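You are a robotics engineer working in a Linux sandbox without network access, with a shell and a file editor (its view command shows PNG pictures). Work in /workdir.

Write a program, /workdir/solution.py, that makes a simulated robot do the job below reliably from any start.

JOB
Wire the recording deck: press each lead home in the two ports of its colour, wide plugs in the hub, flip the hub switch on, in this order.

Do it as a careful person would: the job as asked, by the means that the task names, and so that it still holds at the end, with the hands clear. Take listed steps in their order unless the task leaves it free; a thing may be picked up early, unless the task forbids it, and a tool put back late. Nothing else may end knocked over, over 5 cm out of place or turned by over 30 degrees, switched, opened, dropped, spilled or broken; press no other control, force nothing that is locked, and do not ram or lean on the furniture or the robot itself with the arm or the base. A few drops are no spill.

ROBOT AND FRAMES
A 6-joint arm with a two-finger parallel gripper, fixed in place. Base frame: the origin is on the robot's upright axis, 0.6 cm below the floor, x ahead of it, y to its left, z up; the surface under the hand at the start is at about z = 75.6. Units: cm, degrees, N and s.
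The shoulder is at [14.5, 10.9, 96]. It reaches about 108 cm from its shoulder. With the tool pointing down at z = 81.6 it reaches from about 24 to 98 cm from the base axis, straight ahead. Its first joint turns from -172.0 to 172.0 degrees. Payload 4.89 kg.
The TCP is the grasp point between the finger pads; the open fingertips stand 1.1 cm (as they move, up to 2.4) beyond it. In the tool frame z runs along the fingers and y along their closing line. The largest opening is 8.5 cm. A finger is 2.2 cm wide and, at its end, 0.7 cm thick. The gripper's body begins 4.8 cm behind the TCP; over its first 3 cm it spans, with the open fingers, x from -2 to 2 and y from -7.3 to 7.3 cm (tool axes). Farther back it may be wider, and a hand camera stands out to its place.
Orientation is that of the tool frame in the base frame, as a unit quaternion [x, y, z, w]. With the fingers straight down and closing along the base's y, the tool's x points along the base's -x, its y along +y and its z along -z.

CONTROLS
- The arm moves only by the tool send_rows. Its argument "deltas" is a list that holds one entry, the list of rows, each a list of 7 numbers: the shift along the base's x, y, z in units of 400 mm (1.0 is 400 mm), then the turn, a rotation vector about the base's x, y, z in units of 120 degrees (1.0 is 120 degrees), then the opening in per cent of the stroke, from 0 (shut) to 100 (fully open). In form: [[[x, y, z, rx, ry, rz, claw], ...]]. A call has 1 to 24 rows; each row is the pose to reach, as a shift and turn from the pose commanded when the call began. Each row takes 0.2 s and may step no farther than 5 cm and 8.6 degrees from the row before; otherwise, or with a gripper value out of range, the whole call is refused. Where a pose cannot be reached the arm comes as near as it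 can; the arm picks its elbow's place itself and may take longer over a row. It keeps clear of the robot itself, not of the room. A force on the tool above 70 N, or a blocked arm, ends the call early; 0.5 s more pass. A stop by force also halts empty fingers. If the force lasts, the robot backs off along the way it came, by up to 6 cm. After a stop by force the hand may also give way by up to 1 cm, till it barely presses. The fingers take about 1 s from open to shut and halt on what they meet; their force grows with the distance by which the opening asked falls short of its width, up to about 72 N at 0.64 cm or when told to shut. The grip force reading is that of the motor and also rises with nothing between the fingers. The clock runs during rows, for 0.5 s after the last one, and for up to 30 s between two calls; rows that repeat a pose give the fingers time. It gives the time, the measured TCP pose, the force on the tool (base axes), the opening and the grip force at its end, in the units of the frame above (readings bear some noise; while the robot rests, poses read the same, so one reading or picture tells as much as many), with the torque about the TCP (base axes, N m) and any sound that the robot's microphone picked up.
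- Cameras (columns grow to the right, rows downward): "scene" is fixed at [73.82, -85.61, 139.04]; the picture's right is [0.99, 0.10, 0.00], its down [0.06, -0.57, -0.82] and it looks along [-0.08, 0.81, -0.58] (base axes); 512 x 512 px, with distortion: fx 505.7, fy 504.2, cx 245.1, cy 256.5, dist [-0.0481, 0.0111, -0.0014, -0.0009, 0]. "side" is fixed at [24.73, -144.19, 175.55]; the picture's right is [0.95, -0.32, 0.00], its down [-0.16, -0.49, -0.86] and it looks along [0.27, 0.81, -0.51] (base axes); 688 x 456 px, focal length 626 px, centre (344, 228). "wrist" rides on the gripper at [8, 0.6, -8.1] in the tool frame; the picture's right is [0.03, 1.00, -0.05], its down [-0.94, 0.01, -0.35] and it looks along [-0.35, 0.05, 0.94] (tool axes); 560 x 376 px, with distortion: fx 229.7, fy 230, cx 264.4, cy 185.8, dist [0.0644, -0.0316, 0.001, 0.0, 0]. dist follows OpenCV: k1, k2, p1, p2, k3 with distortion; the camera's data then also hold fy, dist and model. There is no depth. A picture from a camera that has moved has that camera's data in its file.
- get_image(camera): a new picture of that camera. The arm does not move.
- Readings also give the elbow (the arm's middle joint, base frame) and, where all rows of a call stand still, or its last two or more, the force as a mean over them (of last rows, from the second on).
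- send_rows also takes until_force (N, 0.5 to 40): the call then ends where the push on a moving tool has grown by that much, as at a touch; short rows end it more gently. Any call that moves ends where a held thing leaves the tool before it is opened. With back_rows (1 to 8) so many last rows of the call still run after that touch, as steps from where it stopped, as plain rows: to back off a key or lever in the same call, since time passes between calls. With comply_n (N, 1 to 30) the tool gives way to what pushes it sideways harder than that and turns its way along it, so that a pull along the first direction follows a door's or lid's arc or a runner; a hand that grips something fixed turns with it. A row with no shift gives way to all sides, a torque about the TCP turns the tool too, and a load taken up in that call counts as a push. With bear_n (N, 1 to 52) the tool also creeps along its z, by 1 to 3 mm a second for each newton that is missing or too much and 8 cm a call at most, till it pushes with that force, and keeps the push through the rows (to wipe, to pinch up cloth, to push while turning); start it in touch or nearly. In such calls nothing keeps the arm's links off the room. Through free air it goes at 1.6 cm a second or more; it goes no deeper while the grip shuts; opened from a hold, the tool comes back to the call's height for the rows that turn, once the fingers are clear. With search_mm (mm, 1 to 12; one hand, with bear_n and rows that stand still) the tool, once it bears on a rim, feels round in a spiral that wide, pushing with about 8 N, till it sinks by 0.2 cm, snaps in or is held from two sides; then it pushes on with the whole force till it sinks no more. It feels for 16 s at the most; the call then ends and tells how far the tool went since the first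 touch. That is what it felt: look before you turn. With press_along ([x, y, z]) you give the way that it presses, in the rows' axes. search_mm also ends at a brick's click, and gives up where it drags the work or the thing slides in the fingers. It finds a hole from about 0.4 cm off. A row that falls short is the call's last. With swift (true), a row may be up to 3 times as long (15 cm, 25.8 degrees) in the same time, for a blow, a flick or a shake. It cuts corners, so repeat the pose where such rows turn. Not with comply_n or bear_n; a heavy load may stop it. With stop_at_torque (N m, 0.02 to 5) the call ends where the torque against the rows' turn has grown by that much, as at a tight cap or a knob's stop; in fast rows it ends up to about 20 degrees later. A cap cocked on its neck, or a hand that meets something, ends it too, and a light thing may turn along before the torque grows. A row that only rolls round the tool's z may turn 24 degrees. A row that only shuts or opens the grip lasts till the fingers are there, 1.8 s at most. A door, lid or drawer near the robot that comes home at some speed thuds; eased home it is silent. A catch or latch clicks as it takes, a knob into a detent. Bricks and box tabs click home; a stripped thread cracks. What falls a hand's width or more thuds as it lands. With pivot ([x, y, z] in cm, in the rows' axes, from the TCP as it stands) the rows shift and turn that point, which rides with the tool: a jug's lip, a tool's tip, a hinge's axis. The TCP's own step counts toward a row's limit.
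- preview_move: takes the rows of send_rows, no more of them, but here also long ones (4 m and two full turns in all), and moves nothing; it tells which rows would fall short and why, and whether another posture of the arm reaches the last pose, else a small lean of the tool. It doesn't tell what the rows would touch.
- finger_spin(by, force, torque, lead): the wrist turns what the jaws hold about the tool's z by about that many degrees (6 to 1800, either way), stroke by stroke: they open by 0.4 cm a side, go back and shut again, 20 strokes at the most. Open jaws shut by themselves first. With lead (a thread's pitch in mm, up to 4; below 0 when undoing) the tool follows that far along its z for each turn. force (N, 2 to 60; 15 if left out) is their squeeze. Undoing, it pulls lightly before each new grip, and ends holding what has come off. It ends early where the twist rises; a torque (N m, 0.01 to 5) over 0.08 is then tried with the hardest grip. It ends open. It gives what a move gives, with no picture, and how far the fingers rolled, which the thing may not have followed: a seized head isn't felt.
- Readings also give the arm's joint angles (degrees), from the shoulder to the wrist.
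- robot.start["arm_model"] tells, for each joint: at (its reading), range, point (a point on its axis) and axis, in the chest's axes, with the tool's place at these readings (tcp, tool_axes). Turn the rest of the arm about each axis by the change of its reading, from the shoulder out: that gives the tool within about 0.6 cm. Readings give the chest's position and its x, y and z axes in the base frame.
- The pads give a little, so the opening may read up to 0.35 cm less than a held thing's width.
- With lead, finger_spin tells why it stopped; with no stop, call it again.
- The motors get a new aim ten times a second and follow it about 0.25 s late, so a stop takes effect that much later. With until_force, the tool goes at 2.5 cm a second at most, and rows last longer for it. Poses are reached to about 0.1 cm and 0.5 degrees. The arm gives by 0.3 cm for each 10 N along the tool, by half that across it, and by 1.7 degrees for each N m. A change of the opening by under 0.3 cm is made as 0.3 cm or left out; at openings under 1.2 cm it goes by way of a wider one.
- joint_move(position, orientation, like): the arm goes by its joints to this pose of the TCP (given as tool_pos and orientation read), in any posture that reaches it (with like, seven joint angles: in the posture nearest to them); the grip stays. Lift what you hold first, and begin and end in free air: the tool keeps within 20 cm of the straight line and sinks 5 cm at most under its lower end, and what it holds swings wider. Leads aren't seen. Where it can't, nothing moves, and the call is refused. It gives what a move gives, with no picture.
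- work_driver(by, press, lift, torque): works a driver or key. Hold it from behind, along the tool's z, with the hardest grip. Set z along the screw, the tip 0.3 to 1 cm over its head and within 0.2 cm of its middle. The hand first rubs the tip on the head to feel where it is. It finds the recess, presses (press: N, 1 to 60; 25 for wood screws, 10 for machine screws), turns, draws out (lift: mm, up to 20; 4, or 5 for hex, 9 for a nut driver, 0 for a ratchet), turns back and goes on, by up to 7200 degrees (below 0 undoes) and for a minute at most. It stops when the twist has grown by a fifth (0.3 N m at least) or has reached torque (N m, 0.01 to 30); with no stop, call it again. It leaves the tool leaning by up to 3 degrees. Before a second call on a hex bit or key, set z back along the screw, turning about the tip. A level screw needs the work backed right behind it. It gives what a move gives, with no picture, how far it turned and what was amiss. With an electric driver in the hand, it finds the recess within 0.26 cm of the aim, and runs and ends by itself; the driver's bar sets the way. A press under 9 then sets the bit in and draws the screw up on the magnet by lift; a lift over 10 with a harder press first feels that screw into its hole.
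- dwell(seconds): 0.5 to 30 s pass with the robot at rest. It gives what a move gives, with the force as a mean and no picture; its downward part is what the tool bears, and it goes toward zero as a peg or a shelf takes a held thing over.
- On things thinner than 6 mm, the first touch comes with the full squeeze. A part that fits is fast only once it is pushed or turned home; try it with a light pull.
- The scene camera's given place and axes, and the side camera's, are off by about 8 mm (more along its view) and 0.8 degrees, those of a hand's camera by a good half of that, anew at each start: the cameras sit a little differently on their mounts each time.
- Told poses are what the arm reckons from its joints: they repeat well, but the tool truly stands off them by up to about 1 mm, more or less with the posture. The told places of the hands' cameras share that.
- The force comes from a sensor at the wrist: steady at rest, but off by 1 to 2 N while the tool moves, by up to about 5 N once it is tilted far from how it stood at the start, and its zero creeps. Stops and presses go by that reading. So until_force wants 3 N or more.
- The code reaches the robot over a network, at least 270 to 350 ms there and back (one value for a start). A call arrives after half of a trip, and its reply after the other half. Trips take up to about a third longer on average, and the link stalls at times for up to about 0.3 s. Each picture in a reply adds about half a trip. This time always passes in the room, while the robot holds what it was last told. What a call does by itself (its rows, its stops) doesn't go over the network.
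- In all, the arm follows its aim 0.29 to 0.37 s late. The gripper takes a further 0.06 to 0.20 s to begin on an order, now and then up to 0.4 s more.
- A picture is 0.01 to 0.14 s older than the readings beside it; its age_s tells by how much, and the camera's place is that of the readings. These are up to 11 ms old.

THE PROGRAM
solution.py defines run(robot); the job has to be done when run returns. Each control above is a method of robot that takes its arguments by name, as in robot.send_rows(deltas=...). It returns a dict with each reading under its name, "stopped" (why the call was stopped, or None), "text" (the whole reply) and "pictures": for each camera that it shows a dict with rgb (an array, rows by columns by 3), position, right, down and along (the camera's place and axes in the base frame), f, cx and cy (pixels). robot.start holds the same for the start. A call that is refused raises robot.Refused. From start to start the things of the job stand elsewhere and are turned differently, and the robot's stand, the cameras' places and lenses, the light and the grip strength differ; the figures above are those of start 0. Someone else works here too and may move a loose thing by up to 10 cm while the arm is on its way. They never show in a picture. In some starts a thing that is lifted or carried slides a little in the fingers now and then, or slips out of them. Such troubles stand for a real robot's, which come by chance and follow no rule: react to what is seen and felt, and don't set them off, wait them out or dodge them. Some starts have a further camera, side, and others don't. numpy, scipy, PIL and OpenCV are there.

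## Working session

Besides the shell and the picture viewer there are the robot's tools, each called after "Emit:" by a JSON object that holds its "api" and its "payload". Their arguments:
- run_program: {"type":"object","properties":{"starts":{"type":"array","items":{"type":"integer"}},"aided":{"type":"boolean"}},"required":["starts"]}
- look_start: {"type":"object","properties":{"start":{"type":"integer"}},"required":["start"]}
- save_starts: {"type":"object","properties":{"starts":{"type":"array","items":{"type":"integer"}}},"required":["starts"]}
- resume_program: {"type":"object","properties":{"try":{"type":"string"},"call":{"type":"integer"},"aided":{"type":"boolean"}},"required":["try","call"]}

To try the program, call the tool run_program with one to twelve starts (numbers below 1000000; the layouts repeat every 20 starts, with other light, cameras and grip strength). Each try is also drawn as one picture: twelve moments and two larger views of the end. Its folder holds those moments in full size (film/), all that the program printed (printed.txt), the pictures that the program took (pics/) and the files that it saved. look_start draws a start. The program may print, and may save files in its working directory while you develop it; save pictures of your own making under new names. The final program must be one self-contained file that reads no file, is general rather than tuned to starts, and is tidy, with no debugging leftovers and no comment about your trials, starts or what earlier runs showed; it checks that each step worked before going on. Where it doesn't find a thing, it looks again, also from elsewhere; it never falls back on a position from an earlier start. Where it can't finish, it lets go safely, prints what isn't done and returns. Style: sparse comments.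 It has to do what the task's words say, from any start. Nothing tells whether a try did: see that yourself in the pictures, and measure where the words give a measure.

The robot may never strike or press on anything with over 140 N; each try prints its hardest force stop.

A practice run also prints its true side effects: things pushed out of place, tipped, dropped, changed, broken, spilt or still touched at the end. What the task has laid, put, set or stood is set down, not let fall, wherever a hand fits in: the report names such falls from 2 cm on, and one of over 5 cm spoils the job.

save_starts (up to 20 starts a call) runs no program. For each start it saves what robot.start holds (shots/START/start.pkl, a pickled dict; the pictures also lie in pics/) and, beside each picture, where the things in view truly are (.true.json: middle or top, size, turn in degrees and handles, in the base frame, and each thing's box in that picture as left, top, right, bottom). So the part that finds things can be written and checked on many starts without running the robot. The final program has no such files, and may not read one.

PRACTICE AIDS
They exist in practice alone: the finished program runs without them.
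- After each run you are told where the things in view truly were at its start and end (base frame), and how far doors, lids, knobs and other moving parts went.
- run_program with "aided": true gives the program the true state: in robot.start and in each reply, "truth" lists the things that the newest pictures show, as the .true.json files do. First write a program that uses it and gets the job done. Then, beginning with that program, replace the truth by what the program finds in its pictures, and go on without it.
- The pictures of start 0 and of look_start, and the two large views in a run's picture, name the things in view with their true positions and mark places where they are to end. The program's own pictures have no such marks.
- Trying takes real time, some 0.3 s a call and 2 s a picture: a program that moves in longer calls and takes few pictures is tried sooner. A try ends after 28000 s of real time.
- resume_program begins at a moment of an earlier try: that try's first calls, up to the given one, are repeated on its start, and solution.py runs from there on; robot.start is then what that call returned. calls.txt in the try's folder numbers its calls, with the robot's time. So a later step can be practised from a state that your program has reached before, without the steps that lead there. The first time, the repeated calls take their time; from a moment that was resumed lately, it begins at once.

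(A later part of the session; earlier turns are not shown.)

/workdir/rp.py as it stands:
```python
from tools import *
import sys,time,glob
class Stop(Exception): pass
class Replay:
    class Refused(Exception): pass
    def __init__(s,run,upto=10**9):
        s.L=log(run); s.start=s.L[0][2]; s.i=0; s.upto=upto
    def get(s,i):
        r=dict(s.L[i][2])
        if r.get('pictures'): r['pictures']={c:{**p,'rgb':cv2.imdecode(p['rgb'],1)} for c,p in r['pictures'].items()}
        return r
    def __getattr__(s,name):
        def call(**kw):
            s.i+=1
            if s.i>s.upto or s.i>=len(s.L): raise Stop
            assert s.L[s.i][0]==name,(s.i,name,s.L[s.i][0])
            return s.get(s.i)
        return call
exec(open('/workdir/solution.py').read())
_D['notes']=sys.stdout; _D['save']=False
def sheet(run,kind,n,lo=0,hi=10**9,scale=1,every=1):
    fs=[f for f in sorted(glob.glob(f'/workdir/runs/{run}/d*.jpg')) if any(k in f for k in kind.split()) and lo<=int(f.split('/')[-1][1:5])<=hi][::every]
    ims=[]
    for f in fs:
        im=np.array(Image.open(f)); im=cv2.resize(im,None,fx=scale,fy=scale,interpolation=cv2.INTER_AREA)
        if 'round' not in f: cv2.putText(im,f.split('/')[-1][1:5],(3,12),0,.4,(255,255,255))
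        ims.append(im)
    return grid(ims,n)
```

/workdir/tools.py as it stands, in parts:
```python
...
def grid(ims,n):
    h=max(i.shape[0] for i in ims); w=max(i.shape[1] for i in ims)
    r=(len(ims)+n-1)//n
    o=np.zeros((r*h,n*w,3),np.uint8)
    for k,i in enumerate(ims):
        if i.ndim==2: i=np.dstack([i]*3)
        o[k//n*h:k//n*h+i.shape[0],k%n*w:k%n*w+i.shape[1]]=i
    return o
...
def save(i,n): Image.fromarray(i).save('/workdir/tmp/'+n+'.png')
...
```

```bash
cd /workdir && cat > hd.py <<'E'
import sys,re,glob,numpy as np
for f in sorted(glob.glob(f'/workdir/runs/{sys.argv[1]}*/notes.txt')):
  for l in open(f):
    if l.startswith('round'): c=l.split()[3]
    if '->' in l: w=l.split()[1][0]+l.split()[2][0].upper()
    if not l.startswith('   held'): continue
    m=re.findall(r'\[(.*?)\]',l); d=np.array(m[0].split(),float); t=np.array(m[1].split(),float) if len(m)>1 else np.zeros(3); sc=float(re.search(r'score (\S+)',l)[1]); p=float(re.search(r'pitch (\S+)',l)[1])
    if abs(d+t).max()>.3 or abs(t).max()>.35 or sc<.2 or abs(p)>6: print(f.split('/')[-2][9:],c,w,l.strip())
E
python hd.py 007; python - <<'E'
from rp import *
ims=[]
for s,c in ((1,177),(1,418),(3,225),(3,333),(5,201),(5,462),(6,399),(8,469),(8,508),(10,498)):
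    ims.append(sheet(f'007_start{s}','round',1,lo=c,hi=c)[40:])
save(grid(ims,2),'b')
E
```

```text
0 493 wR held [ 0.43 -0.07  0.02] pitch -1.9 score 0.53 true [0.04 0.13 0.05] -0 tilt 90
1 439 wW held [ 0.42 -0.03  0.  ] pitch 15.3 score 0.43 true [-0.45  0.09 -0.07] 1 tilt 87
1 439 wW held [ 0.06 -0.03 -0.  ] pitch 1.7 score 0.40 true [-0.5   0.07 -0.09] 1 tilt 103
1 494 wW held [ 0.4  -0.02  0.  ] pitch 15.2 score 0.42 true [-0.42  0.06 -0.04] 1 tilt 88
1 494 wW held [-0.   -0.02  0.  ] pitch 0.1 score 0.37 true [-0.41  0.09 -0.08] 1 tilt 104
1 533 wW held [ 0.29 -0.06 -0.01] pitch 13.5 score 0.36 true [-0.39  0.17 -0.  ] 0 tilt 87
1 533 wW held [ 0.04 -0.06 -0.  ] pitch 1.6 score 0.45 true [-0.42  0.19 -0.  ] 0 tilt 100
10 219 nW held [0.03 0.03 0.  ] pitch 0.1 score 0.37 true [-0.38 -0.04  0.13] -179 tilt 96
2 142 wW held [0.   0.02 0.01] pitch 1.9 score 0.17 true [-0.04  0.08  0.01] -3 tilt 87
2 181 wW held [ 0.37 -0.    0.  ] pitch 12.7 score 0.42 true [-0.6   0.08  0.01] 1 tilt 88
2 217 wW held [ 0.23 -0.03 -0.  ] pitch 11.9 score 0.32 true [-0.13  0.08 -0.2 ] 0 tilt 90
5 438 rB held [0. 0. 0.] pitch 0.0 score 0.00
6 366 wY held [ 0.38 -0.    0.01] pitch 11.1 score 0.51 true [-0.01 -0.05  0.12] -1 tilt 88
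6 366 wY held [0.33 0.02 0.04] pitch -6.7 score 0.60 true [-0.33 -0.07  0.07] -1 tilt 100
8 383 wW held [ 0.38  0.02 -0.01] pitch 15.9 score 0.39 true [-0.46 -0.14 -0.11] 1 tilt 90
8 383 wW held [-0.05  0.02 -0.01] pitch 2.2 score 0.49 true [-0.45 -0.1  -0.11] -0 tilt 103
```

View /workdir/tmp/b.png

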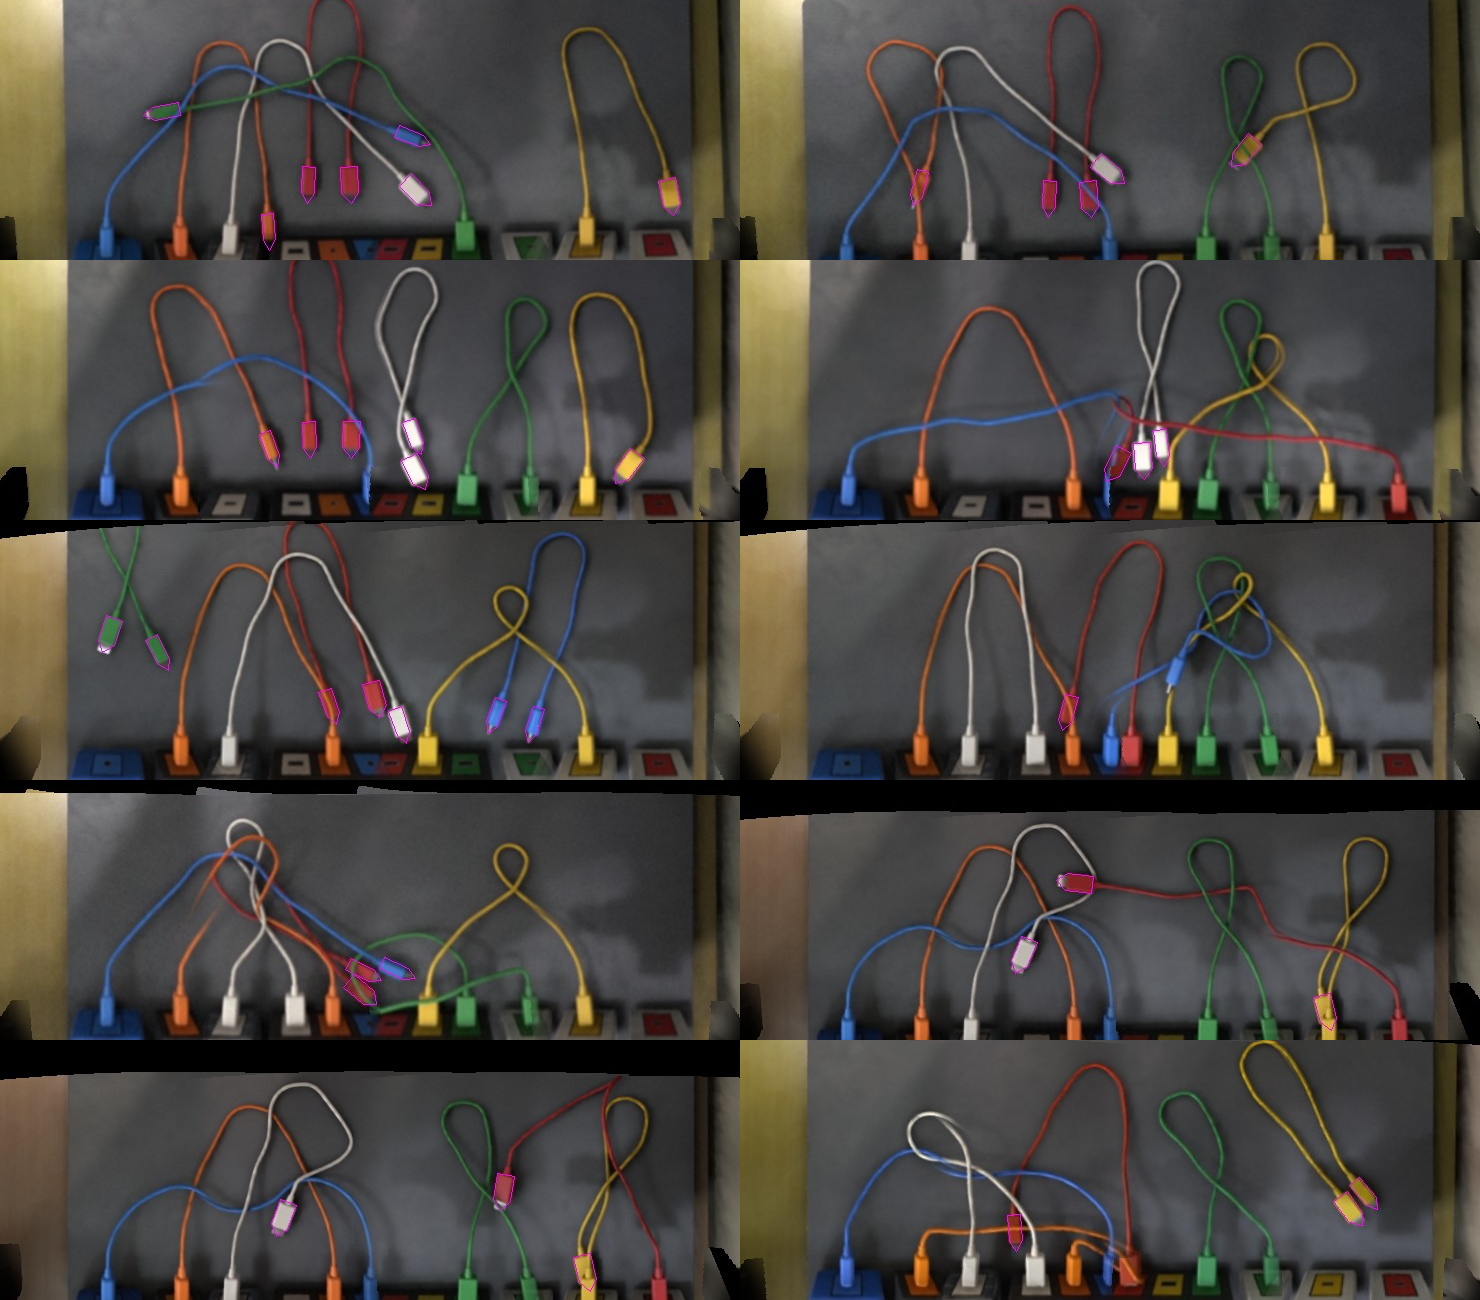

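```bash
cd /workdir && ls && wc -l src/* && cat src/a_geom.py src/b_deck.py src/c_arm.py
```

```text
build.sh
ed.py
hd.py
pf.py
pics
rd.sh
rp.py
runs
shots
sm.py
solution.py
src
start0
t1.py
t2.py
t3.py
t4.py
t5.py
t6.py
t7.py
tmp
tools.py
  103 src/a_geom.py
   51 src/b_deck.py
   72 src/c_arm.py
  184 src/d_ports.py
   73 src/dev.py
  293 src/e_plugs.py
  213 src/f_grasp.py
  337 src/g_job.py
   47 src/x1.py
 1373 total
"""Wire the recording deck: seat the twelve plugs in their ports, then slide the hub switch on.

Lengths are in cm. The deck frame has its origin on the deck's top under the middle of the
row of ports, x into the ports, y along the row and z up.
"""
from collections import Counter, namedtuple
from functools import lru_cache
from itertools import product

import cv2
import numpy as np
from scipy import ndimage
from scipy.optimize import least_squares
from scipy.spatial import cKDTree
from scipy.spatial.transform import Rotation

TABLE_Z = 75.6
DECK_SIZE = (33.0, 63.0)
DECK_THICK = 0.8
FACE_FROM_MIDDLE = 10.5


def rot(axis, degrees):
    return Rotation.from_euler(axis, degrees, degrees=True).as_matrix()


def rotvec(vector):
    return cv2.Rodrigues(np.asarray(vector, float))[0]


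def wrap(degrees):
    return (degrees + 180) % 360 - 180


class Pose:
    """A rigid frame: p is its origin and the columns of R are its axes."""

    def __init__(self, p=(0, 0, 0), R=np.eye(3)):
        self.p, self.R = np.array(p, float), np.array(R, float)

    def __call__(self, points):
        return np.asarray(points, float) @ self.R.T + self.p

    def __mul__(self, other):
        return Pose(self(other.p), self.R @ other.R)

    def inv(self):
        return Pose(-self.p @ self.R, self.R.T)

    def shifted(self, x=0.0, y=0.0, z=0.0):
        return Pose(self.p + (x, y, z), self.R)

    @property
    def yaw(self):
        return np.degrees(np.arctan2(self.R[1, 0], self.R[0, 0]))


def between(start, goal, step, turn):
    """Poses on the way to the goal, at most so many cm and degrees apart."""
    spin = Rotation.from_matrix(goal.R @ start.R.T).as_rotvec()
    count = int(max(np.linalg.norm(goal.p - start.p) / step, np.degrees(np.linalg.norm(spin)) / turn)) + 1
    return [Pose(start.p + t * (goal.p - start.p), rotvec(t * spin) @ start.R)
            for t in np.arange(1, count + 1) / count]


def lattice(xs, ys, zs):
    return np.stack(np.meshgrid(xs, ys, zs, indexing="ij"), -1).squeeze()


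def sample(image, uv, outside=0.0):
    flat = uv.reshape(-1, 2).astype(np.float32)
    count = len(flat)
    flat = np.resize(flat, (count // 1024 + 1, 1024, 2))
    values = cv2.remap(image, flat, None, cv2.INTER_LINEAR, borderValue=(outside,) * 4)
    values = values.reshape((-1,) + image.shape[2:])[:count]
    return values.reshape(uv.shape[:-1] + image.shape[2:])


class View:
    """A picture with its lens; pose is the camera's place in the frame worked in."""

    def __init__(self, picture):
        self.rgb = np.asarray(picture["rgb"], np.float32)
        axes = np.array([picture["right"], picture["down"], picture["along"]], float).T
        self.told = Pose(picture["position"], Rotation.from_matrix(axes).as_matrix())
        self.pose = self.told
        self.focal = np.array([picture["f"], picture.get("fy", picture["f"])], float)
        self.centre = np.array([picture["cx"], picture["cy"]], float)
        self.dist = np.array(picture.get("dist", np.zeros(5)), float)
        self.clear = np.ones(self.rgb.shape[:2], np.float32)

    def project(self, points, pose=None):
        pose = pose or self.pose
        q = (np.asarray(points, float) - pose.p) @ pose.R
        depth = np.maximum(q[..., 2], 1e-3)
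        x, y = q[..., 0] / depth, q[..., 1] / depth
        k1, k2, p1, p2, k3 = self.dist
        r2 = np.minimum(x * x + y * y, 2.6)
        gain = 1 + r2 * (k1 + r2 * (k2 + r2 * k3))
        x, y = np.clip(x, -9, 9), np.clip(y, -9, 9)
        u = x * gain + 2 * p1 * x * y + p2 * (r2 + 2 * x * x)
        v = y * gain + 2 * p2 * x * y + p1 * (r2 + 2 * y * y)
        return np.stack([u, v], -1) * self.focal + self.centre


def warmth(view):
    rgb = cv2.GaussianBlur(view.rgb, (0, 0), 0.8) + 8
    return np.clip(np.log((rgb[..., 0] + rgb[..., 1]) / (2 * rgb[..., 2])), -0.1, 0.7)


def deck_outline(margin):
    """Points just off the plate's near side and its two ends, from the plate's middle."""
    hx, hy = DECK_SIZE[0] / 2, DECK_SIZE[1] / 2
    xs, ys = np.arange(1 - hx, hx - 7), np.arange(1 - hy, hy)
    return np.vstack([lattice(-hx - margin, ys, 0), lattice(xs, hy + margin, 0),
                      lattice(xs, -hy - margin, 0)])


def find_deck(views):
    """The grey plate on the wooden table, as a deck frame and the contrast of its outline."""
    axis = np.arange(-130.0, 130.0)
    tops = [sample(warmth(v), v.project(lattice(axis, axis, TABLE_Z + DECK_THICK)), np.nan)
            for v in views]
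    best = (-1, None)
    for yaw in np.arange(-180, 180, 2.0):
        turned = lattice(np.arange(10.0, 130), np.arange(-110.0, 110), 0) @ rot("z", yaw).T
        score = 0
        for top in tops:
            image = sample(top, turned[..., 1::-1] - axis[0], np.nan)
            across = np.nan_to_num(np.clip(np.roll(image, 1, 0) - np.roll(image, -1, 0), -0.3, 0.3))
            along = np.nan_to_num(np.clip(np.roll(image, 1, 1) - np.roll(image, -1, 1), -0.3, 0.3))
            across = np.roll(cv2.blur(across, (int(DECK_SIZE[1]), 3)), int(DECK_SIZE[0] / 2), 0)
            along = np.roll(cv2.blur(along, (3, int(DECK_SIZE[0]) - 6)), 3, 0)
            half = int(DECK_SIZE[1] / 2)
            score = score + 2 * across + np.roll(along, half, 1) - np.roll(along, -half, 1)
        peak = np.unravel_index(np.argmax(score), score.shape)
        if score[peak] > best[0]:
            best = (score[peak], np.array([*turned[peak][:2], yaw]))

    maps = [warmth(v) for v in views]

    def contrast(guess, margin):
        plate = Pose((*guess[:2], TABLE_Z + DECK_THICK), rot("z", guess[2]))
        steps = [sample(m, v.project(plate(deck_outline(margin))), np.nan)
                 - sample(m, v.project(plate(deck_outline(-margin))), np.nan)
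                 for v, m in zip(views, maps)]
        return np.nan_to_num(np.clip(steps, -0.3, 0.3)).mean()

    guess = best[1]
    for step in (1.0, 1.0, 0.5, 0.5, 0.25):
        trials = guess + step * lattice(*[(0, -1, 1)] * 3).reshape(-1, 3)
        guess = max(trials, key=lambda t: contrast(t, 1.5) + contrast(t, 0.6))
    plate = Pose((*guess[:2], TABLE_Z + DECK_THICK), rot("z", guess[2]))
    return plate * Pose((FACE_FROM_MIDDLE, 0, 0)), contrast(guess, 1.5)


TOOL_DOWN = np.diag([-1.0, 1.0, -1.0])
STROKE = 8.52


def attitude(yaw=0.0, lean=0.0, roll=0.0):
    """Tool axes; with a lean the fingers point toward the ports and the hand stays back."""
    return rot("z", yaw) @ rot("x", roll) @ rot("y", -lean) @ TOOL_DOWN


class Arm:
    """The robot's controls, with all poses in one working frame."""

    def __init__(self, robot):
        self.robot = robot
        self.frame = Pose()
        self.reply = robot.start
        self.aim = self.measured()
        self.gap = robot.start["opening"]
        self.told_mount = self.aim.inv() * View(robot.start["pictures"]["wrist"]).told
        self.mount_fix = Pose()

    def measured(self):
        return Pose(self.reply["tool_pos"], Rotation.from_quat(self.reply["orientation"]).as_matrix())

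    @property
    def pose(self):
        return self.frame.inv() * self.measured()

    @property
    def force(self):
        return np.asarray(self.reply.get("mean force", self.reply["force"])) @ self.frame.R

    @property
    def mount(self):
        return self.told_mount * self.mount_fix

    def send(self, poses, **options):
        """Runs through the poses, a row each; tells whether the call was stopped."""
        poses = [self.frame * pose for pose in poses]
        for first in range(0, len(poses), 24):
            part = poses[first:first + 24]
            rows = [[*(pose.p - self.aim.p) / 40,
                     *Rotation.from_matrix(pose.R @ self.aim.R.T).as_rotvec(degrees=True) / 120,
                     np.clip(100 * self.gap / STROKE, 0, 100)] for pose in part]
            self.reply = self.robot.send_rows(deltas=[np.array(rows).tolist()], **options)
            self.aim = part[-1]
            if self.reply["stopped"]:
                self.aim = self.measured()
                return True
        return False

    def move(self, *goals, step=4.0, turn=8.0, rest=1, gap=None, **options):
        if gap is not None:
            self.gap = gap
        here, poses = self.frame.inv() * self.aim, []
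        for goal in goals:
            poses += between(here, goal, step, turn)
            here = goal
        return self.send(poses + [here] * rest, **options)

    def look(self):
        self.aim = self.measured()
        view = View(self.robot.get_image(camera="wrist")["pictures"]["wrist"])
        view.gap = self.reply["opening"]
        return self.place(view)

    def place(self, view):
        view.pose = self.frame.inv() * view.told * self.mount_fix
        mask_fingers(view, view.pose * self.mount.inv(), view.gap)
        return view
```

```bash
cd /workdir && cat src/d_ports.py src/e_plugs.py
```

```text
LABEL_SIZE = (2.6, 2.8)
PORT_Z = 2.4
PORT_COUNT = 12
PAD_HALF = 1.1
PAD_THICK = 0.72


def tip_reach(gap):
    """How far the fingertips stand beyond the TCP at this opening."""
    return np.interp(gap, (0, 1.2, 2.6, 4.0, 6.0, STROKE), (2.42, 2.41, 2.34, 2.21, 1.87, 1.1))


def finger_boxes(gap):
    """The fingers as boxes (low corner, high corner) in the tool frame."""
    tip, half = tip_reach(gap), gap / 2
    one = np.array([[(-PAD_HALF, half, tip - 3.8), (PAD_HALF, half + PAD_THICK, tip)],
                    [(-0.8, half + 0.5, tip - 4.0), (0.8, half + 1.45, tip - 1.3)],
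                    [(-1.95, half + 0.2, tip - 9.0), (1.95, half + 1.9, tip - 3.8)],
                    [(-1.4, half + 1.0, tip - 9.0), (1.4, half + 4.2, tip - 4.4)]])
    return np.concatenate([one, one * (1, -1, 1)])


def mask_fingers(view, tool, gap):
    clear = np.ones(view.rgb.shape[:2], np.uint8)
    for low, high in finger_boxes(gap):
        corners = view.project(tool(lattice(*zip(low, high)).reshape(-1, 3)))
        cv2.fillConvexPoly(clear, cv2.convexHull(np.round(corners).astype(np.int32)), 0)
    view.clear = clear.astype(np.float32)


def seen(view, points, margin=0):
    clear = view.clear
    if margin:
        clear = cv2.erode(clear, np.ones((2 * margin + 1,) * 2, np.uint8))
    return sample(clear, view.project(points)) > 0.99


def label_response(view, face):
    """How much each place of the face (1 mm cells, y by z) looks like the middle of a label."""
    uv = view.project(face)
    image = np.log(sample(view.rgb, uv) + 12)
    hy, hz = (int(round(5 * s)) for s in LABEL_SIZE)
    upright, level = cv2.blur(image, (2 * hz - 7, 1)), cv2.blur(image, (1, 2 * hy - 7))

    def ring(out):
        return np.array([np.roll(upright, s * (hy + out), 0) for s in (1, -1)]
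                        + [np.roll(level, s * (hz + out), 1) for s in (1, -1)])

    inner = ring(-4)
    fill = inner.mean(0)
    drop = np.abs(fill - ring(1)).max(-1)
    uneven = np.abs(inner - fill).max(-1).mean(0)
    response = np.clip(0.5 * drop.min(0) + 0.5 * np.minimum(drop, 0.6).mean(0) - uneven, 0, 0.5)
    sight = face - view.pose.p
    facing = sight[..., 0] > 0.45 * np.linalg.norm(sight, axis=-1)
    clear = cv2.blur(sample(view.clear, uv), (2 * hz, 2 * hy)) > 0.97
    return np.where(clear & facing, response, np.nan)


def labels_on(views, plane):
    """The most label-like places in one level row on this plane, and their strengths."""
    face = plane(lattice(0, np.arange(-36, 36, 0.1), np.arange(-2.0, 6.8, 0.1)))
    maps = np.array([label_response(v, face) for v in views])
    spread = np.array([cv2.GaussianBlur(np.nan_to_num(m), (0, 0), 1.5) for m in maps])
    mean = spread.sum(0) / np.maximum(np.isfinite(maps).sum(0), 2)
    row = np.argmax((mean ** 2).sum(0))
    line = mean[:, max(row - 2, 0):row + 3].max(1)
    line[:20] = line[-20:] = 0
    peaks = np.flatnonzero((line == ndimage.maximum_filter1d(line, 55)) & (line > 0.03))
    peaks = np.sort(peaks[np.argsort(-line[peaks])[:PORT_COUNT]])
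    return face[peaks, row], line[peaks]


def find_labels(views):
    """The clearest labels, from the plane on which all the views agree."""
    def trial(x, yaw):
        places, strengths = labels_on(views, Pose((x, 0, 0), rot("z", yaw)))
        return strengths.sum(), x, yaw, places[strengths > 0.4 * strengths.max(initial=0)]

    best = max((trial(x, 0) for x in np.arange(-5, 5.1, 1.0)), key=lambda t: t[0])
    for step in (0.8, 0.4):
        best = max((trial(best[1] + step * i, best[2] + 1.5 * step * j)
                    for i in (-1, 0, 1) for j in (-1, 0, 1)), key=lambda t: t[0])
    return best[3]


def label_sights(view, port):
    """Where a label's edges are mirror images: a list of (pixel, direction in which it holds)."""
    sight = port - view.pose.p
    if sight[0] < 0.5 * np.linalg.norm(sight):
        return []
    face = port + lattice(0, np.arange(-30, 31) / 10, np.arange(-30, 31) / 10)
    response = cv2.GaussianBlur(np.nan_to_num(label_response(view, face)), (0, 0), 1)[17:-17, 17:-17]
    port = face[17:-17, 17:-17].reshape(-1, 3)[response.argmax()]
    if response.max() < 0.06 or not seen(view, port + lattice(0, (-1.7, 0, 1.7), (-1.8, 0, 1.8)), 6).all():
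        return []
    middle, out, along = port.copy(), np.arange(-0.7, 0.701, 0.02), np.linspace(-0.9, 0.9, 19)
    clean = {}
    for reach in (10, 5, 3):
        for axis, half in ((1, LABEL_SIZE[0] / 2), (2, LABEL_SIZE[1] / 2)):
            slopes = []
            for side in (1, -1):
                points = np.zeros((len(out), len(along), 3))
                points[..., axis], points[..., 3 - axis] = side * (half + out[:, None]), along
                profile = sample(view.rgb, view.project(middle + points)).mean(1)
                slopes.append(ndimage.gaussian_filter1d(profile, 1.5, axis=0, order=1))
            window = np.exp(-0.5 * ((out[:, None] - 0.05) / 0.22) ** 4)
            shifts = np.arange(-reach, reach + 1)
            one = np.array([np.roll(slopes[0], -s, 0) * window for s in shifts])
            two = np.array([np.roll(slopes[1], s, 0) * window for s in shifts])
            match = (one * two).sum((1, 2))
            likeness = match / np.sqrt((one ** 2).sum((1, 2)) * (two ** 2).sum((1, 2)) + 1e-9)
            k = int(np.clip(np.argmax(match), 1, len(shifts) - 2))
            a, b, c = match[k - 1:k + 2]
            middle[axis] += 0.02 * (shifts[k] + np.clip(0.5 * (a - c) / min(a - 2 * b + c, -1e-9), -1, 1))
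            clean[axis] = likeness[k] > 0.87
    if not clean[1]:
        return []
    if not clean[2]:
        middle[2] = port[2]
    pixel = view.project(middle)
    lines = [view.project(middle + 0.1 * np.eye(3)[3 - axis]) - pixel for axis in clean if clean[axis]]
    return [(*pixel, *np.array([-line[1], line[0]]) / np.linalg.norm(line)) for line in lines]


def adjust(views, ports, fix):
    """Fits the ports and the error of the camera's mount to all sightings of the labels."""
    told = [v.pose * fix.inv() for v in views]
    sights = [np.array([(k, *sight) for k, port in enumerate(ports) for sight in label_sights(v, port)])
              .reshape(-1, 5) for v in views]
    which = [s[:, 0].astype(int) for s in sights]
    count = len(ports)

    def unpack(x):
        row = Pose((x[6], 0, x[7]), rotvec((x[8], 0, x[9])))
        places = row(lattice(0, x[10:10 + count], PORT_Z))
        return Pose(x[:3], rotvec(x[3:6])), row, places, x[10 + count:].reshape(-1, 3)

    def misses(x):
        mount, _, places, wobble = unpack(x)
        return np.concatenate([
            ((v.project(places[k], (t * mount).shifted(*w)) - s[:, 1:3]) * s[:, 3:]).sum(1)
            for v, t, k, s, w in zip(views, told, which, sights, wobble)])

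    def residuals(x):
        return np.concatenate([misses(x) / 0.15, x[:3] / 0.5, x[3:6] / 0.012, [x[8] / 0.003],
                               x[10:10 + count] - ports[:, 1], x[10 + count:] / 0.02])

    slope, x0 = np.polyfit(ports[:, 1], ports[:, 0], 1)
    start = np.r_[fix.p, Rotation.from_matrix(fix.R).as_rotvec(), x0, ports[:, 2].mean() - PORT_Z,
                  0, -slope, ports[:, 1], np.zeros(3 * len(views))]
    x = least_squares(residuals, start, loss="soft_l1", x_scale="jac", max_nfev=40).x
    fix, row, places, _ = unpack(x)
    sightings = np.bincount(np.concatenate(which)[abs(misses(x)) < 0.5], minlength=count)
    note('  adjust', fix.p, sightings, len(misses(x)) - sightings.sum(), np.median(abs(misses(x))).round(3), abs(unpack(x)[3]).max().round(2)) #DEV
    return row, row.inv()(places), fix, sightings


def survey(arm):
    """Sets the arm's frame on the deck, calibrates its camera and returns the ports and views."""
    def tour(stations):
        for x, y, z, *angles in stations:
            arm.move(Pose((x, y, z), attitude(*angles)), rest=2)
            views.append(arm.look())

    def refine(ports):
        row, ports, arm.mount_fix, sightings = adjust(views, ports, arm.mount_fix)
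        arm.frame = arm.frame * row
        for view in views:
            arm.place(view)
        return ports, sightings

    views = []
    tour([(-16, y, 17, 0, 20) for y in (-16, 0, 16)])
    ports, _ = refine(find_labels(views))
    tour([(-7, 20, 8, 0, 12), (-7, 20, 7, 25, 28), (-8, 12, 9, -25, 25, 15), (-7, 8, 7, 0, 12),
          (-7, 0, 7, 35, 25), (-8, -2, 9, -35, 25, -20), (-7, -8, 7, 0, 12), (-8, -14, 9, 30, 25, 20),
          (-8, -24, 8, -25, 25), (-7, -24, 8, 0, 12)])
    for _ in range(2):
        ports, _ = refine(ports)
    ports, sightings = refine(labels_on(views[3:], Pose())[0])
    return ports, views, sightings


Kind = namedtuple("Kind", "name half_width half_height rounding tip tip_half_width")
WIDE = Kind("wide", 0.85, 0.45, 0.15, 1.0, 0.6)
NARROW = Kind("narrow", 0.65, 0.45, 0.15, 0.8, 0.42)
JACK = Kind("round", 0.6, 0.55, 0.33, 1.5, 0.18)
BARREL = Kind("round", 0.6, 0.55, 0.33, 1.0, 0.25)
LEADS = {"red": (WIDE, NARROW), "orange": (JACK, JACK), "yellow": (WIDE, NARROW),
         "green": (WIDE, NARROW), "blue": (BARREL, BARREL), "white": (WIDE, NARROW)}
HUES = {"red": (-35, 13), "orange": (13, 34), "yellow": (34, 68), "green": (90, 165),
        "blue": (195, 250)}
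BODY_HALF = 1.3
SLEEVE_END = -2.1

# A plug's frame lies in the middle of its body, x toward its metal tip.
Plug = namedtuple("Plug", "colour kind pose score")
Port = namedtuple("Port", "colour kind y")


def seat(port):
    return Pose((-BODY_HALF - 0.05, port.y, PORT_Z))


def ramp(values, low, high):
    return np.clip((values - low) / (high - low), 0, 1)


def paint(view, points, mask=None):
    """Marks the convex outline of these points in a mask of the view's size."""
    mask = np.zeros(view.rgb.shape[:2], np.uint8) if mask is None else mask
    pixels = np.clip(view.project(points).reshape(-1, 2), -2000, 2000)
    return cv2.fillConvexPoly(mask, cv2.convexHull(np.round(pixels * 4).astype(np.int32)), 1, shift=2)


def read_colours(view):
    """Adds to the view, for each colour, how surely (member) and strongly (tint) pixels show it."""
    hx, hy = DECK_SIZE[0] / 2 + FACE_FROM_MIDDLE, DECK_SIZE[1] / 2
    plate = lattice(np.linspace(-hx, 0, 28), np.linspace(-hy, hy, 64), 0).reshape(-1, 3)
    plate = plate[(plate - view.pose.p) @ view.pose.R[:, 2] > 1]
    on_plate = paint(view, plate) > 0
    rgb = cv2.GaussianBlur(view.rgb, (0, 0), 0.6) + 1
    bare = on_plate & (view.clear > 0)
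    view.balanced = rgb = rgb / np.median(rgb[bare][::7], 0)
    hue = (cv2.cvtColor(rgb, cv2.COLOR_RGB2HSV)[..., 0] + 60) % 360 - 60
    high, low = rgb.max(-1), rgb.min(-1)
    vivid = (high - low) / np.sqrt(high + 0.1)

    table = deck_outline(1.2) - (FACE_FROM_MIDDLE, 0, DECK_THICK)
    table = table[seen(view, table)]
    unlike_table = np.ones_like(high)
    if len(table) > 5:
        shade = rgb / high[..., None]
        away = np.abs(shade - np.median(sample(shade, view.project(table)), 0)).max(-1)
        inside = cv2.erode(paint(view, np.vstack([plate, plate + (5, 0, 0)])), np.ones((1, 9), np.uint8)) > 0
        unlike_table = np.where(inside, 1, ramp(away, 0.12, 0.22)).astype(np.float32)

    view.member, view.tint = {}, {}
    for colour, (first, last) in HUES.items():
        level = 0.25 if colour == "green" else 0.4
        in_band = ramp(hue, first - 3, first + 3) * ramp(hue, last + 3, last - 3)
        view.member[colour] = in_band * ramp(vivid, 0.7 * level, 1.3 * level) * unlike_table
        view.tint[colour] = in_band * (high - low)
    small = np.where(bare, np.clip(low * 80, 0, 255), 80).astype(np.uint8)[::4, ::4]
    ground = cv2.resize(cv2.medianBlur(small, 31), low.shape[::-1]).astype(np.float32) / 80
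    pale = ramp(low / high, 0.64, 0.76)
    view.member["white"] = ramp(low / np.maximum(ground, 0.7), 1.35, 1.85) * pale * unlike_table
    view.tint["white"] = low
    view.lead = np.clip(sum(view.member.values()), 0, 1)
    strength = np.where(view.member["white"] > 0.1, low - ground, high - low)
    view.thin = view.lead * ramp(strength / (cv2.dilate(strength, np.ones((5, 5))) + 1e-3), 0.35, 0.6)
    view.free = view.clear
    return view


def label_colour(views, place):
    """The colour of the label at this place, from the view that faces it best."""
    spots = place + lattice(0, (-0.9, 0, 0.9), (-0.9, 0.9)).reshape(-1, 3)
    views = [v for v in views if seen(v, spots, 4).all()]
    views.sort(key=lambda v: np.linalg.norm(v.pose.p - place))
    rgb = np.median([sample(v.balanced, v.project(spots)) for v in views[:3]], (0, 1))
    hue, saturation, _ = cv2.cvtColor(np.float32([[rgb]]), cv2.COLOR_RGB2HSV)[0, 0]
    if saturation < 0.37:
        return "white"
    hue = (hue + 60) % 360 - 60
    return min(HUES, key=lambda colour: max(HUES[colour][0] - hue, hue - HUES[colour][1]))


def box(x0, x1, half_y, half_z):
    return lattice((x0, x1), (-half_y, half_y), (-half_z, half_z)).reshape(-1, 3)


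def plug_parts(kind, grow=0.0):
    """Corners of the body, the sleeve with the start of the cord, and the metal tip."""
    return (box(-BODY_HALF - grow, BODY_HALF + grow, kind.half_width + grow, kind.half_height + grow),
            box(SLEEVE_END - 0.5, -BODY_HALF, 0.33 + grow, 0.3 + grow),
            box(BODY_HALF, BODY_HALF + kind.tip + grow, kind.tip_half_width + grow, 0.22 + grow))


def within(pixels, corners):
    hull = cv2.convexHull(corners.astype(np.float32))[:, 0]
    edge, arm = np.roll(hull, -1, 0) - hull, pixels[:, None] - hull
    side = edge[:, 0] * arm[..., 1] - edge[:, 1] * arm[..., 0]
    return (side >= 0).all(1) | (side <= 0).all(1)


def silhouette(plug, view):
    """Points on the plug's outline in this view and their outward normals, in its own frame."""
    kind, pose = plug.kind, plug.pose
    eye = pose.inv()(view.pose.p)
    core = plug_parts(kind, -kind.rounding)[0]
    ring = core[cv2.convexHull(view.project(pose(core)).astype(np.float32), returnPoints=False)[:, 0]]
    edges = np.roll(ring, -1, 0) - ring
    normals = np.cross(edges, ring - eye)
    spans = np.linalg.norm(normals, axis=1)
    normals *= (np.sign((normals * ring).sum(1)) / spans)[:, None]
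    counts = np.round(spans / np.linalg.norm(eye) / 0.15).astype(int)
    index = np.repeat(np.arange(len(ring)), counts)
    share = np.concatenate([(np.arange(n) + 0.5) / max(n, 1) for n in counts])[:, None]
    normals = normals[index]
    points = ring[index] + share * edges[index] + kind.rounding * normals

    body, sleeve = (view.project(pose(part)) for part in plug_parts(kind, 0.05)[:2])
    beyond = view.project(pose(points + 0.1 * normals))
    keep = ~within(beyond, sleeve)
    flank = np.cross((1, 0, 0), eye) / np.hypot(*eye[1:])
    flanks = np.repeat([flank, -flank], 4, 0)
    xs = np.tile(np.linspace(-1.55, -2.0, 4), 2)[:, None]
    cone = xs * (1, 0, 0) + (0.36 + 0.11 * (xs + BODY_HALF)) * flanks
    shown = ~within(view.project(pose(cone + 0.1 * flanks)), body)
    return np.vstack([points[keep], cone[shown]]), np.vstack([normals[keep], flanks[shown]])


def find_edges(plug, view, reach):
    """Outline points with the pixels where the plug's colour ends, the normals and what is visible."""
    points, normals = silhouette(plug, view)
    pixels = view.project(plug.pose(points))
    outward = (view.project(plug.pose(points + 0.05 * normals)) - pixels) / 0.05
    scale = np.linalg.norm(outward, axis=1, keepdims=True)
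    outward /= scale
    span = max(reach * scale.mean(), 2.0)
    steps = np.arange(-span - 3, span + 3.01, 0.25)
    line = pixels[:, None] + steps[:, None] * outward[:, None]
    tint = sample(view.tint[plug.colour], line)
    fall = -ndimage.gaussian_filter1d(tint, 2, axis=1, order=1, mode="nearest") * 4
    inner, outer = np.roll(tint, 7, 1), np.roll(tint, -10, 1)
    if plug.colour == "white":
        ends = outer < inner * np.where(np.roll(sample(view.member["white"], line), -10, 1) < 0.5, 0.85, 0.7)
    else:
        member = sample(view.member[plug.colour], line)
        ends = (np.roll(member, 6, 1) > 0.5) & (outer < 0.5 * inner)
        fall *= 1 - 0.8 * np.roll(member, -12, 1)
    merit = fall * ends * (np.abs(steps) <= span) * np.exp(-0.5 * (steps / span) ** 2)
    merit *= (fall >= np.roll(fall, 1, 1)) & (fall > np.roll(fall, -1, 1))
    best, rows = merit.argmax(1), np.arange(len(points))
    visible = sample(view.free, pixels) > 0.9
    found = visible & (merit[rows, best] > 0.025)
    return points[found], line[rows, best][found], outward[found], visible.sum()


def fit_plug(plug, views, prior, spread, reaches=(0.3, 0.2, 0.12)):
    """Fits the plug to its outlines near a prior pose (spread: cm and degrees in its own axes).

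    The score of the result is the share of the visible outline that was met."""
    spread = np.r_[spread[:3], np.radians(spread[3:])]
    start = prior.inv() * plug.pose
    x = np.r_[start.p, cv2.Rodrigues(start.R)[0].ravel()]
    for reach in reaches:
        edges = [find_edges(plug, view, reach) for view in views]

        def misses(x):
            pose = prior * Pose(x[:3], rotvec(x[3:]))
            return np.concatenate([((view.project(pose(points)) - pixels) * outward).sum(1)
                                   for view, (points, pixels, outward, _) in zip(views, edges)])

        first = misses(x)
        slopes = np.array([misses(x + 1e-3 * e) - first for e in np.eye(6)]).T / 1e-3
        change = np.zeros(6)
        for scale in (reach * 8, reach * 5, 0.5):
            weights = 1 / (1 + ((first + slopes @ change) / scale) ** 2) / 0.8 ** 2
            change = -np.linalg.solve(slopes.T * weights @ slopes + np.diag(spread ** -2.0),
                                      slopes.T * weights @ first + x / spread ** 2)
        x = x + change
        met = np.exp(-0.5 * ((first + slopes @ change) / 0.8) ** 2).sum()
        plug = plug._replace(pose=prior * Pose(x[:3], rotvec(x[3:])),
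                             score=met / (sum(e[3] for e in edges) + 5))
    return plug


def coverage(plug, views, points):
    """How well these points of the plug show its colour; other leads in front count by half."""
    total = weight = 0
    for view in views:
        pixels = view.project(plug.pose(points))
        own, free = sample(view.member[plug.colour], pixels), sample(view.free, pixels)
        hidden = sample(view.lead, pixels) - own
        total += (free * (own + 0.1 * hidden)).sum()
        weight += (free * (1 - 0.7 * hidden)).sum()
    return (total + 0.5) / (weight + 1)


def body_points(kind):
    return lattice(np.linspace(-1.1, 1.1, 7), np.linspace(-1, 1, 5) * (kind.half_width - 0.15),
                   kind.half_height - 0.2).reshape(-1, 3)


def refine_lying(plug, views):
    """Refines a plug that lies on the deck and scores how well it explains the views."""
    views = [v for v in views if seen(v, plug.pose(body_points(plug.kind))).mean() > 0.5]
    if not views:
        return plug._replace(score=0.0)
    plug = fit_plug(plug, views, flat(plug.pose).shifted(z=plug.kind.half_height), (0.5, 0.5, 0.1, 4, 4, 15))
    body = coverage(plug, views, body_points(plug.kind))
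    sleeve = coverage(plug, views, lattice(np.linspace(-1.5, -2.5, 6), 0, 0))
    ahead = coverage(plug, views, lattice(BODY_HALF + plug.kind.tip + np.linspace(0.3, 0.9, 4), 0, 0))
    if plug.pose.p[2] < plug.kind.half_height + 0.2:
        plug = plug._replace(pose=flat(plug.pose).shifted(z=plug.kind.half_height))
    around = coverage(plug, views, lattice((-2, -1, 0, 1), (-1.3, 1.3), 0).reshape(-1, 3))
    score = (0.3 + 0.7 * plug.score) * body * (0.4 + 0.6 * sleeve) * (1 - 0.15 * ahead) * (1 - 0.7 * around ** 3)
    return plug._replace(score=score)


CELL = 0.1
MAP_X, MAP_Y = np.arange(-34, 0.01, CELL), np.arange(-42, 36.01, CELL)


def on_map(image, points):
    return sample(image, (points[..., 1::-1] - (MAP_Y[0], MAP_X[0])) / CELL)


def top_maps(views):
    """For each colour, the deck seen from above; the steepest views count most."""
    cells = lattice(MAP_X, MAP_Y, 0.6)
    sums = {colour: [0, 1e-4] for colour in LEADS}
    for view in views:
        pixels, sight = view.project(cells), cells - view.pose.p
        weight = sample(view.free, pixels) * (sight[..., 2] ** 2 / (sight ** 2).sum(-1)) ** 3
        lead = sample(view.lead, pixels)
        for colour, pair in sums.items():
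            own = sample(view.member[colour], pixels)
            pair[0] += weight * (own + 0.04 * (lead - own))
            pair[1] += weight * (1 - 0.85 * (lead - own))
    return {colour: (total / weight).astype(np.float32) for colour, (total, weight) in sums.items()}


def plug_guesses(top, colour, kind):
    """The poses at which a template of body and sleeve matches a top map best."""
    i, j = np.nonzero(cv2.blur(top, (9, 9))[::2, ::2] > 0.6)
    spots = np.c_[MAP_X[2 * i], MAP_Y[2 * j], np.full(len(i), kind.half_height)]
    spots = spots[on_map(cv2.blur(top, (61, 61)), spots) < 0.6]
    w = kind.half_width
    zones = [(1.0, lattice(np.linspace(-1.15, 1.15, 6), (0.15 - w, 0, w - 0.15), 0)),
             (0.4, lattice((-1.6, -1.9, -2.2, -2.5), 0, 0)),
             (-0.3, lattice((-1, -0.35, 0.35, 1), (-w - 0.3, w + 0.3), 0)),
             (-0.2, lattice((-1.75, -2.1), (-0.7, 0.7), 0)),
             (-0.2, lattice((1.7, BODY_HALF + kind.tip + 0.4), (0.1 - w, 0, w - 0.1), 0))]
    yaws = np.arange(-180, 180, 10)
    turns = rot("z", yaws[:, None])
    scores = np.zeros((len(spots), len(yaws)))
    for weight, zone in zones if len(spots) else ():
        turned = np.einsum("aij,kj->aki", turns, zone.reshape(-1, 3))
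        scores += weight * on_map(top, spots[:, None, None] + turned).mean(-1)
    guesses = []
    while len(guesses) < 6 and scores.max(initial=0) > 0.6:
        k, a = np.unravel_index(scores.argmax(), scores.shape)
        if len(guesses) > 1 and scores[k, a] < 0.75 * guesses[1].score:
            break
        guesses.append(Plug(colour, kind, Pose(spots[k], turns[a]), scores[k, a]))
        scores[np.ix_(np.linalg.norm(spots - spots[k], axis=1) < 0.85, abs(wrap(yaws - yaws[a])) < 45)] = 0
    return guesses


def overlap(one, two):
    inside = np.abs(two.pose.inv()(one.pose(body_points(one.kind))))
    return np.mean((inside[:, 0] < BODY_HALF) & (inside[:, 1] < two.kind.half_width))


def find_plugs(views, ports):
    """The loose plugs that belong into these ports, as far as the views show them."""
    tops, plugs = top_maps(views), []
    for colour in LEADS:
        kinds = [port.kind for port in ports if port.colour == colour]
        found = {}
        for kind in set(kinds):
            fits = [refine_lying(guess, views) for guess in plug_guesses(tops[colour], colour, kind)]
            found[kind] = [plug for plug in fits if plug.score > 0.35] + [None]

        def worth(choice):
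            clash = len(choice) == 2 and max(overlap(*choice), overlap(*choice[::-1]))
            return sum(plug.score - 0.25 for plug in choice) - 1.5 * clash

        choices = [[plug for plug in pick if plug] for pick in product(*(found[k] for k in kinds))]
        plugs += max(choices, key=worth)
    return plugs
```

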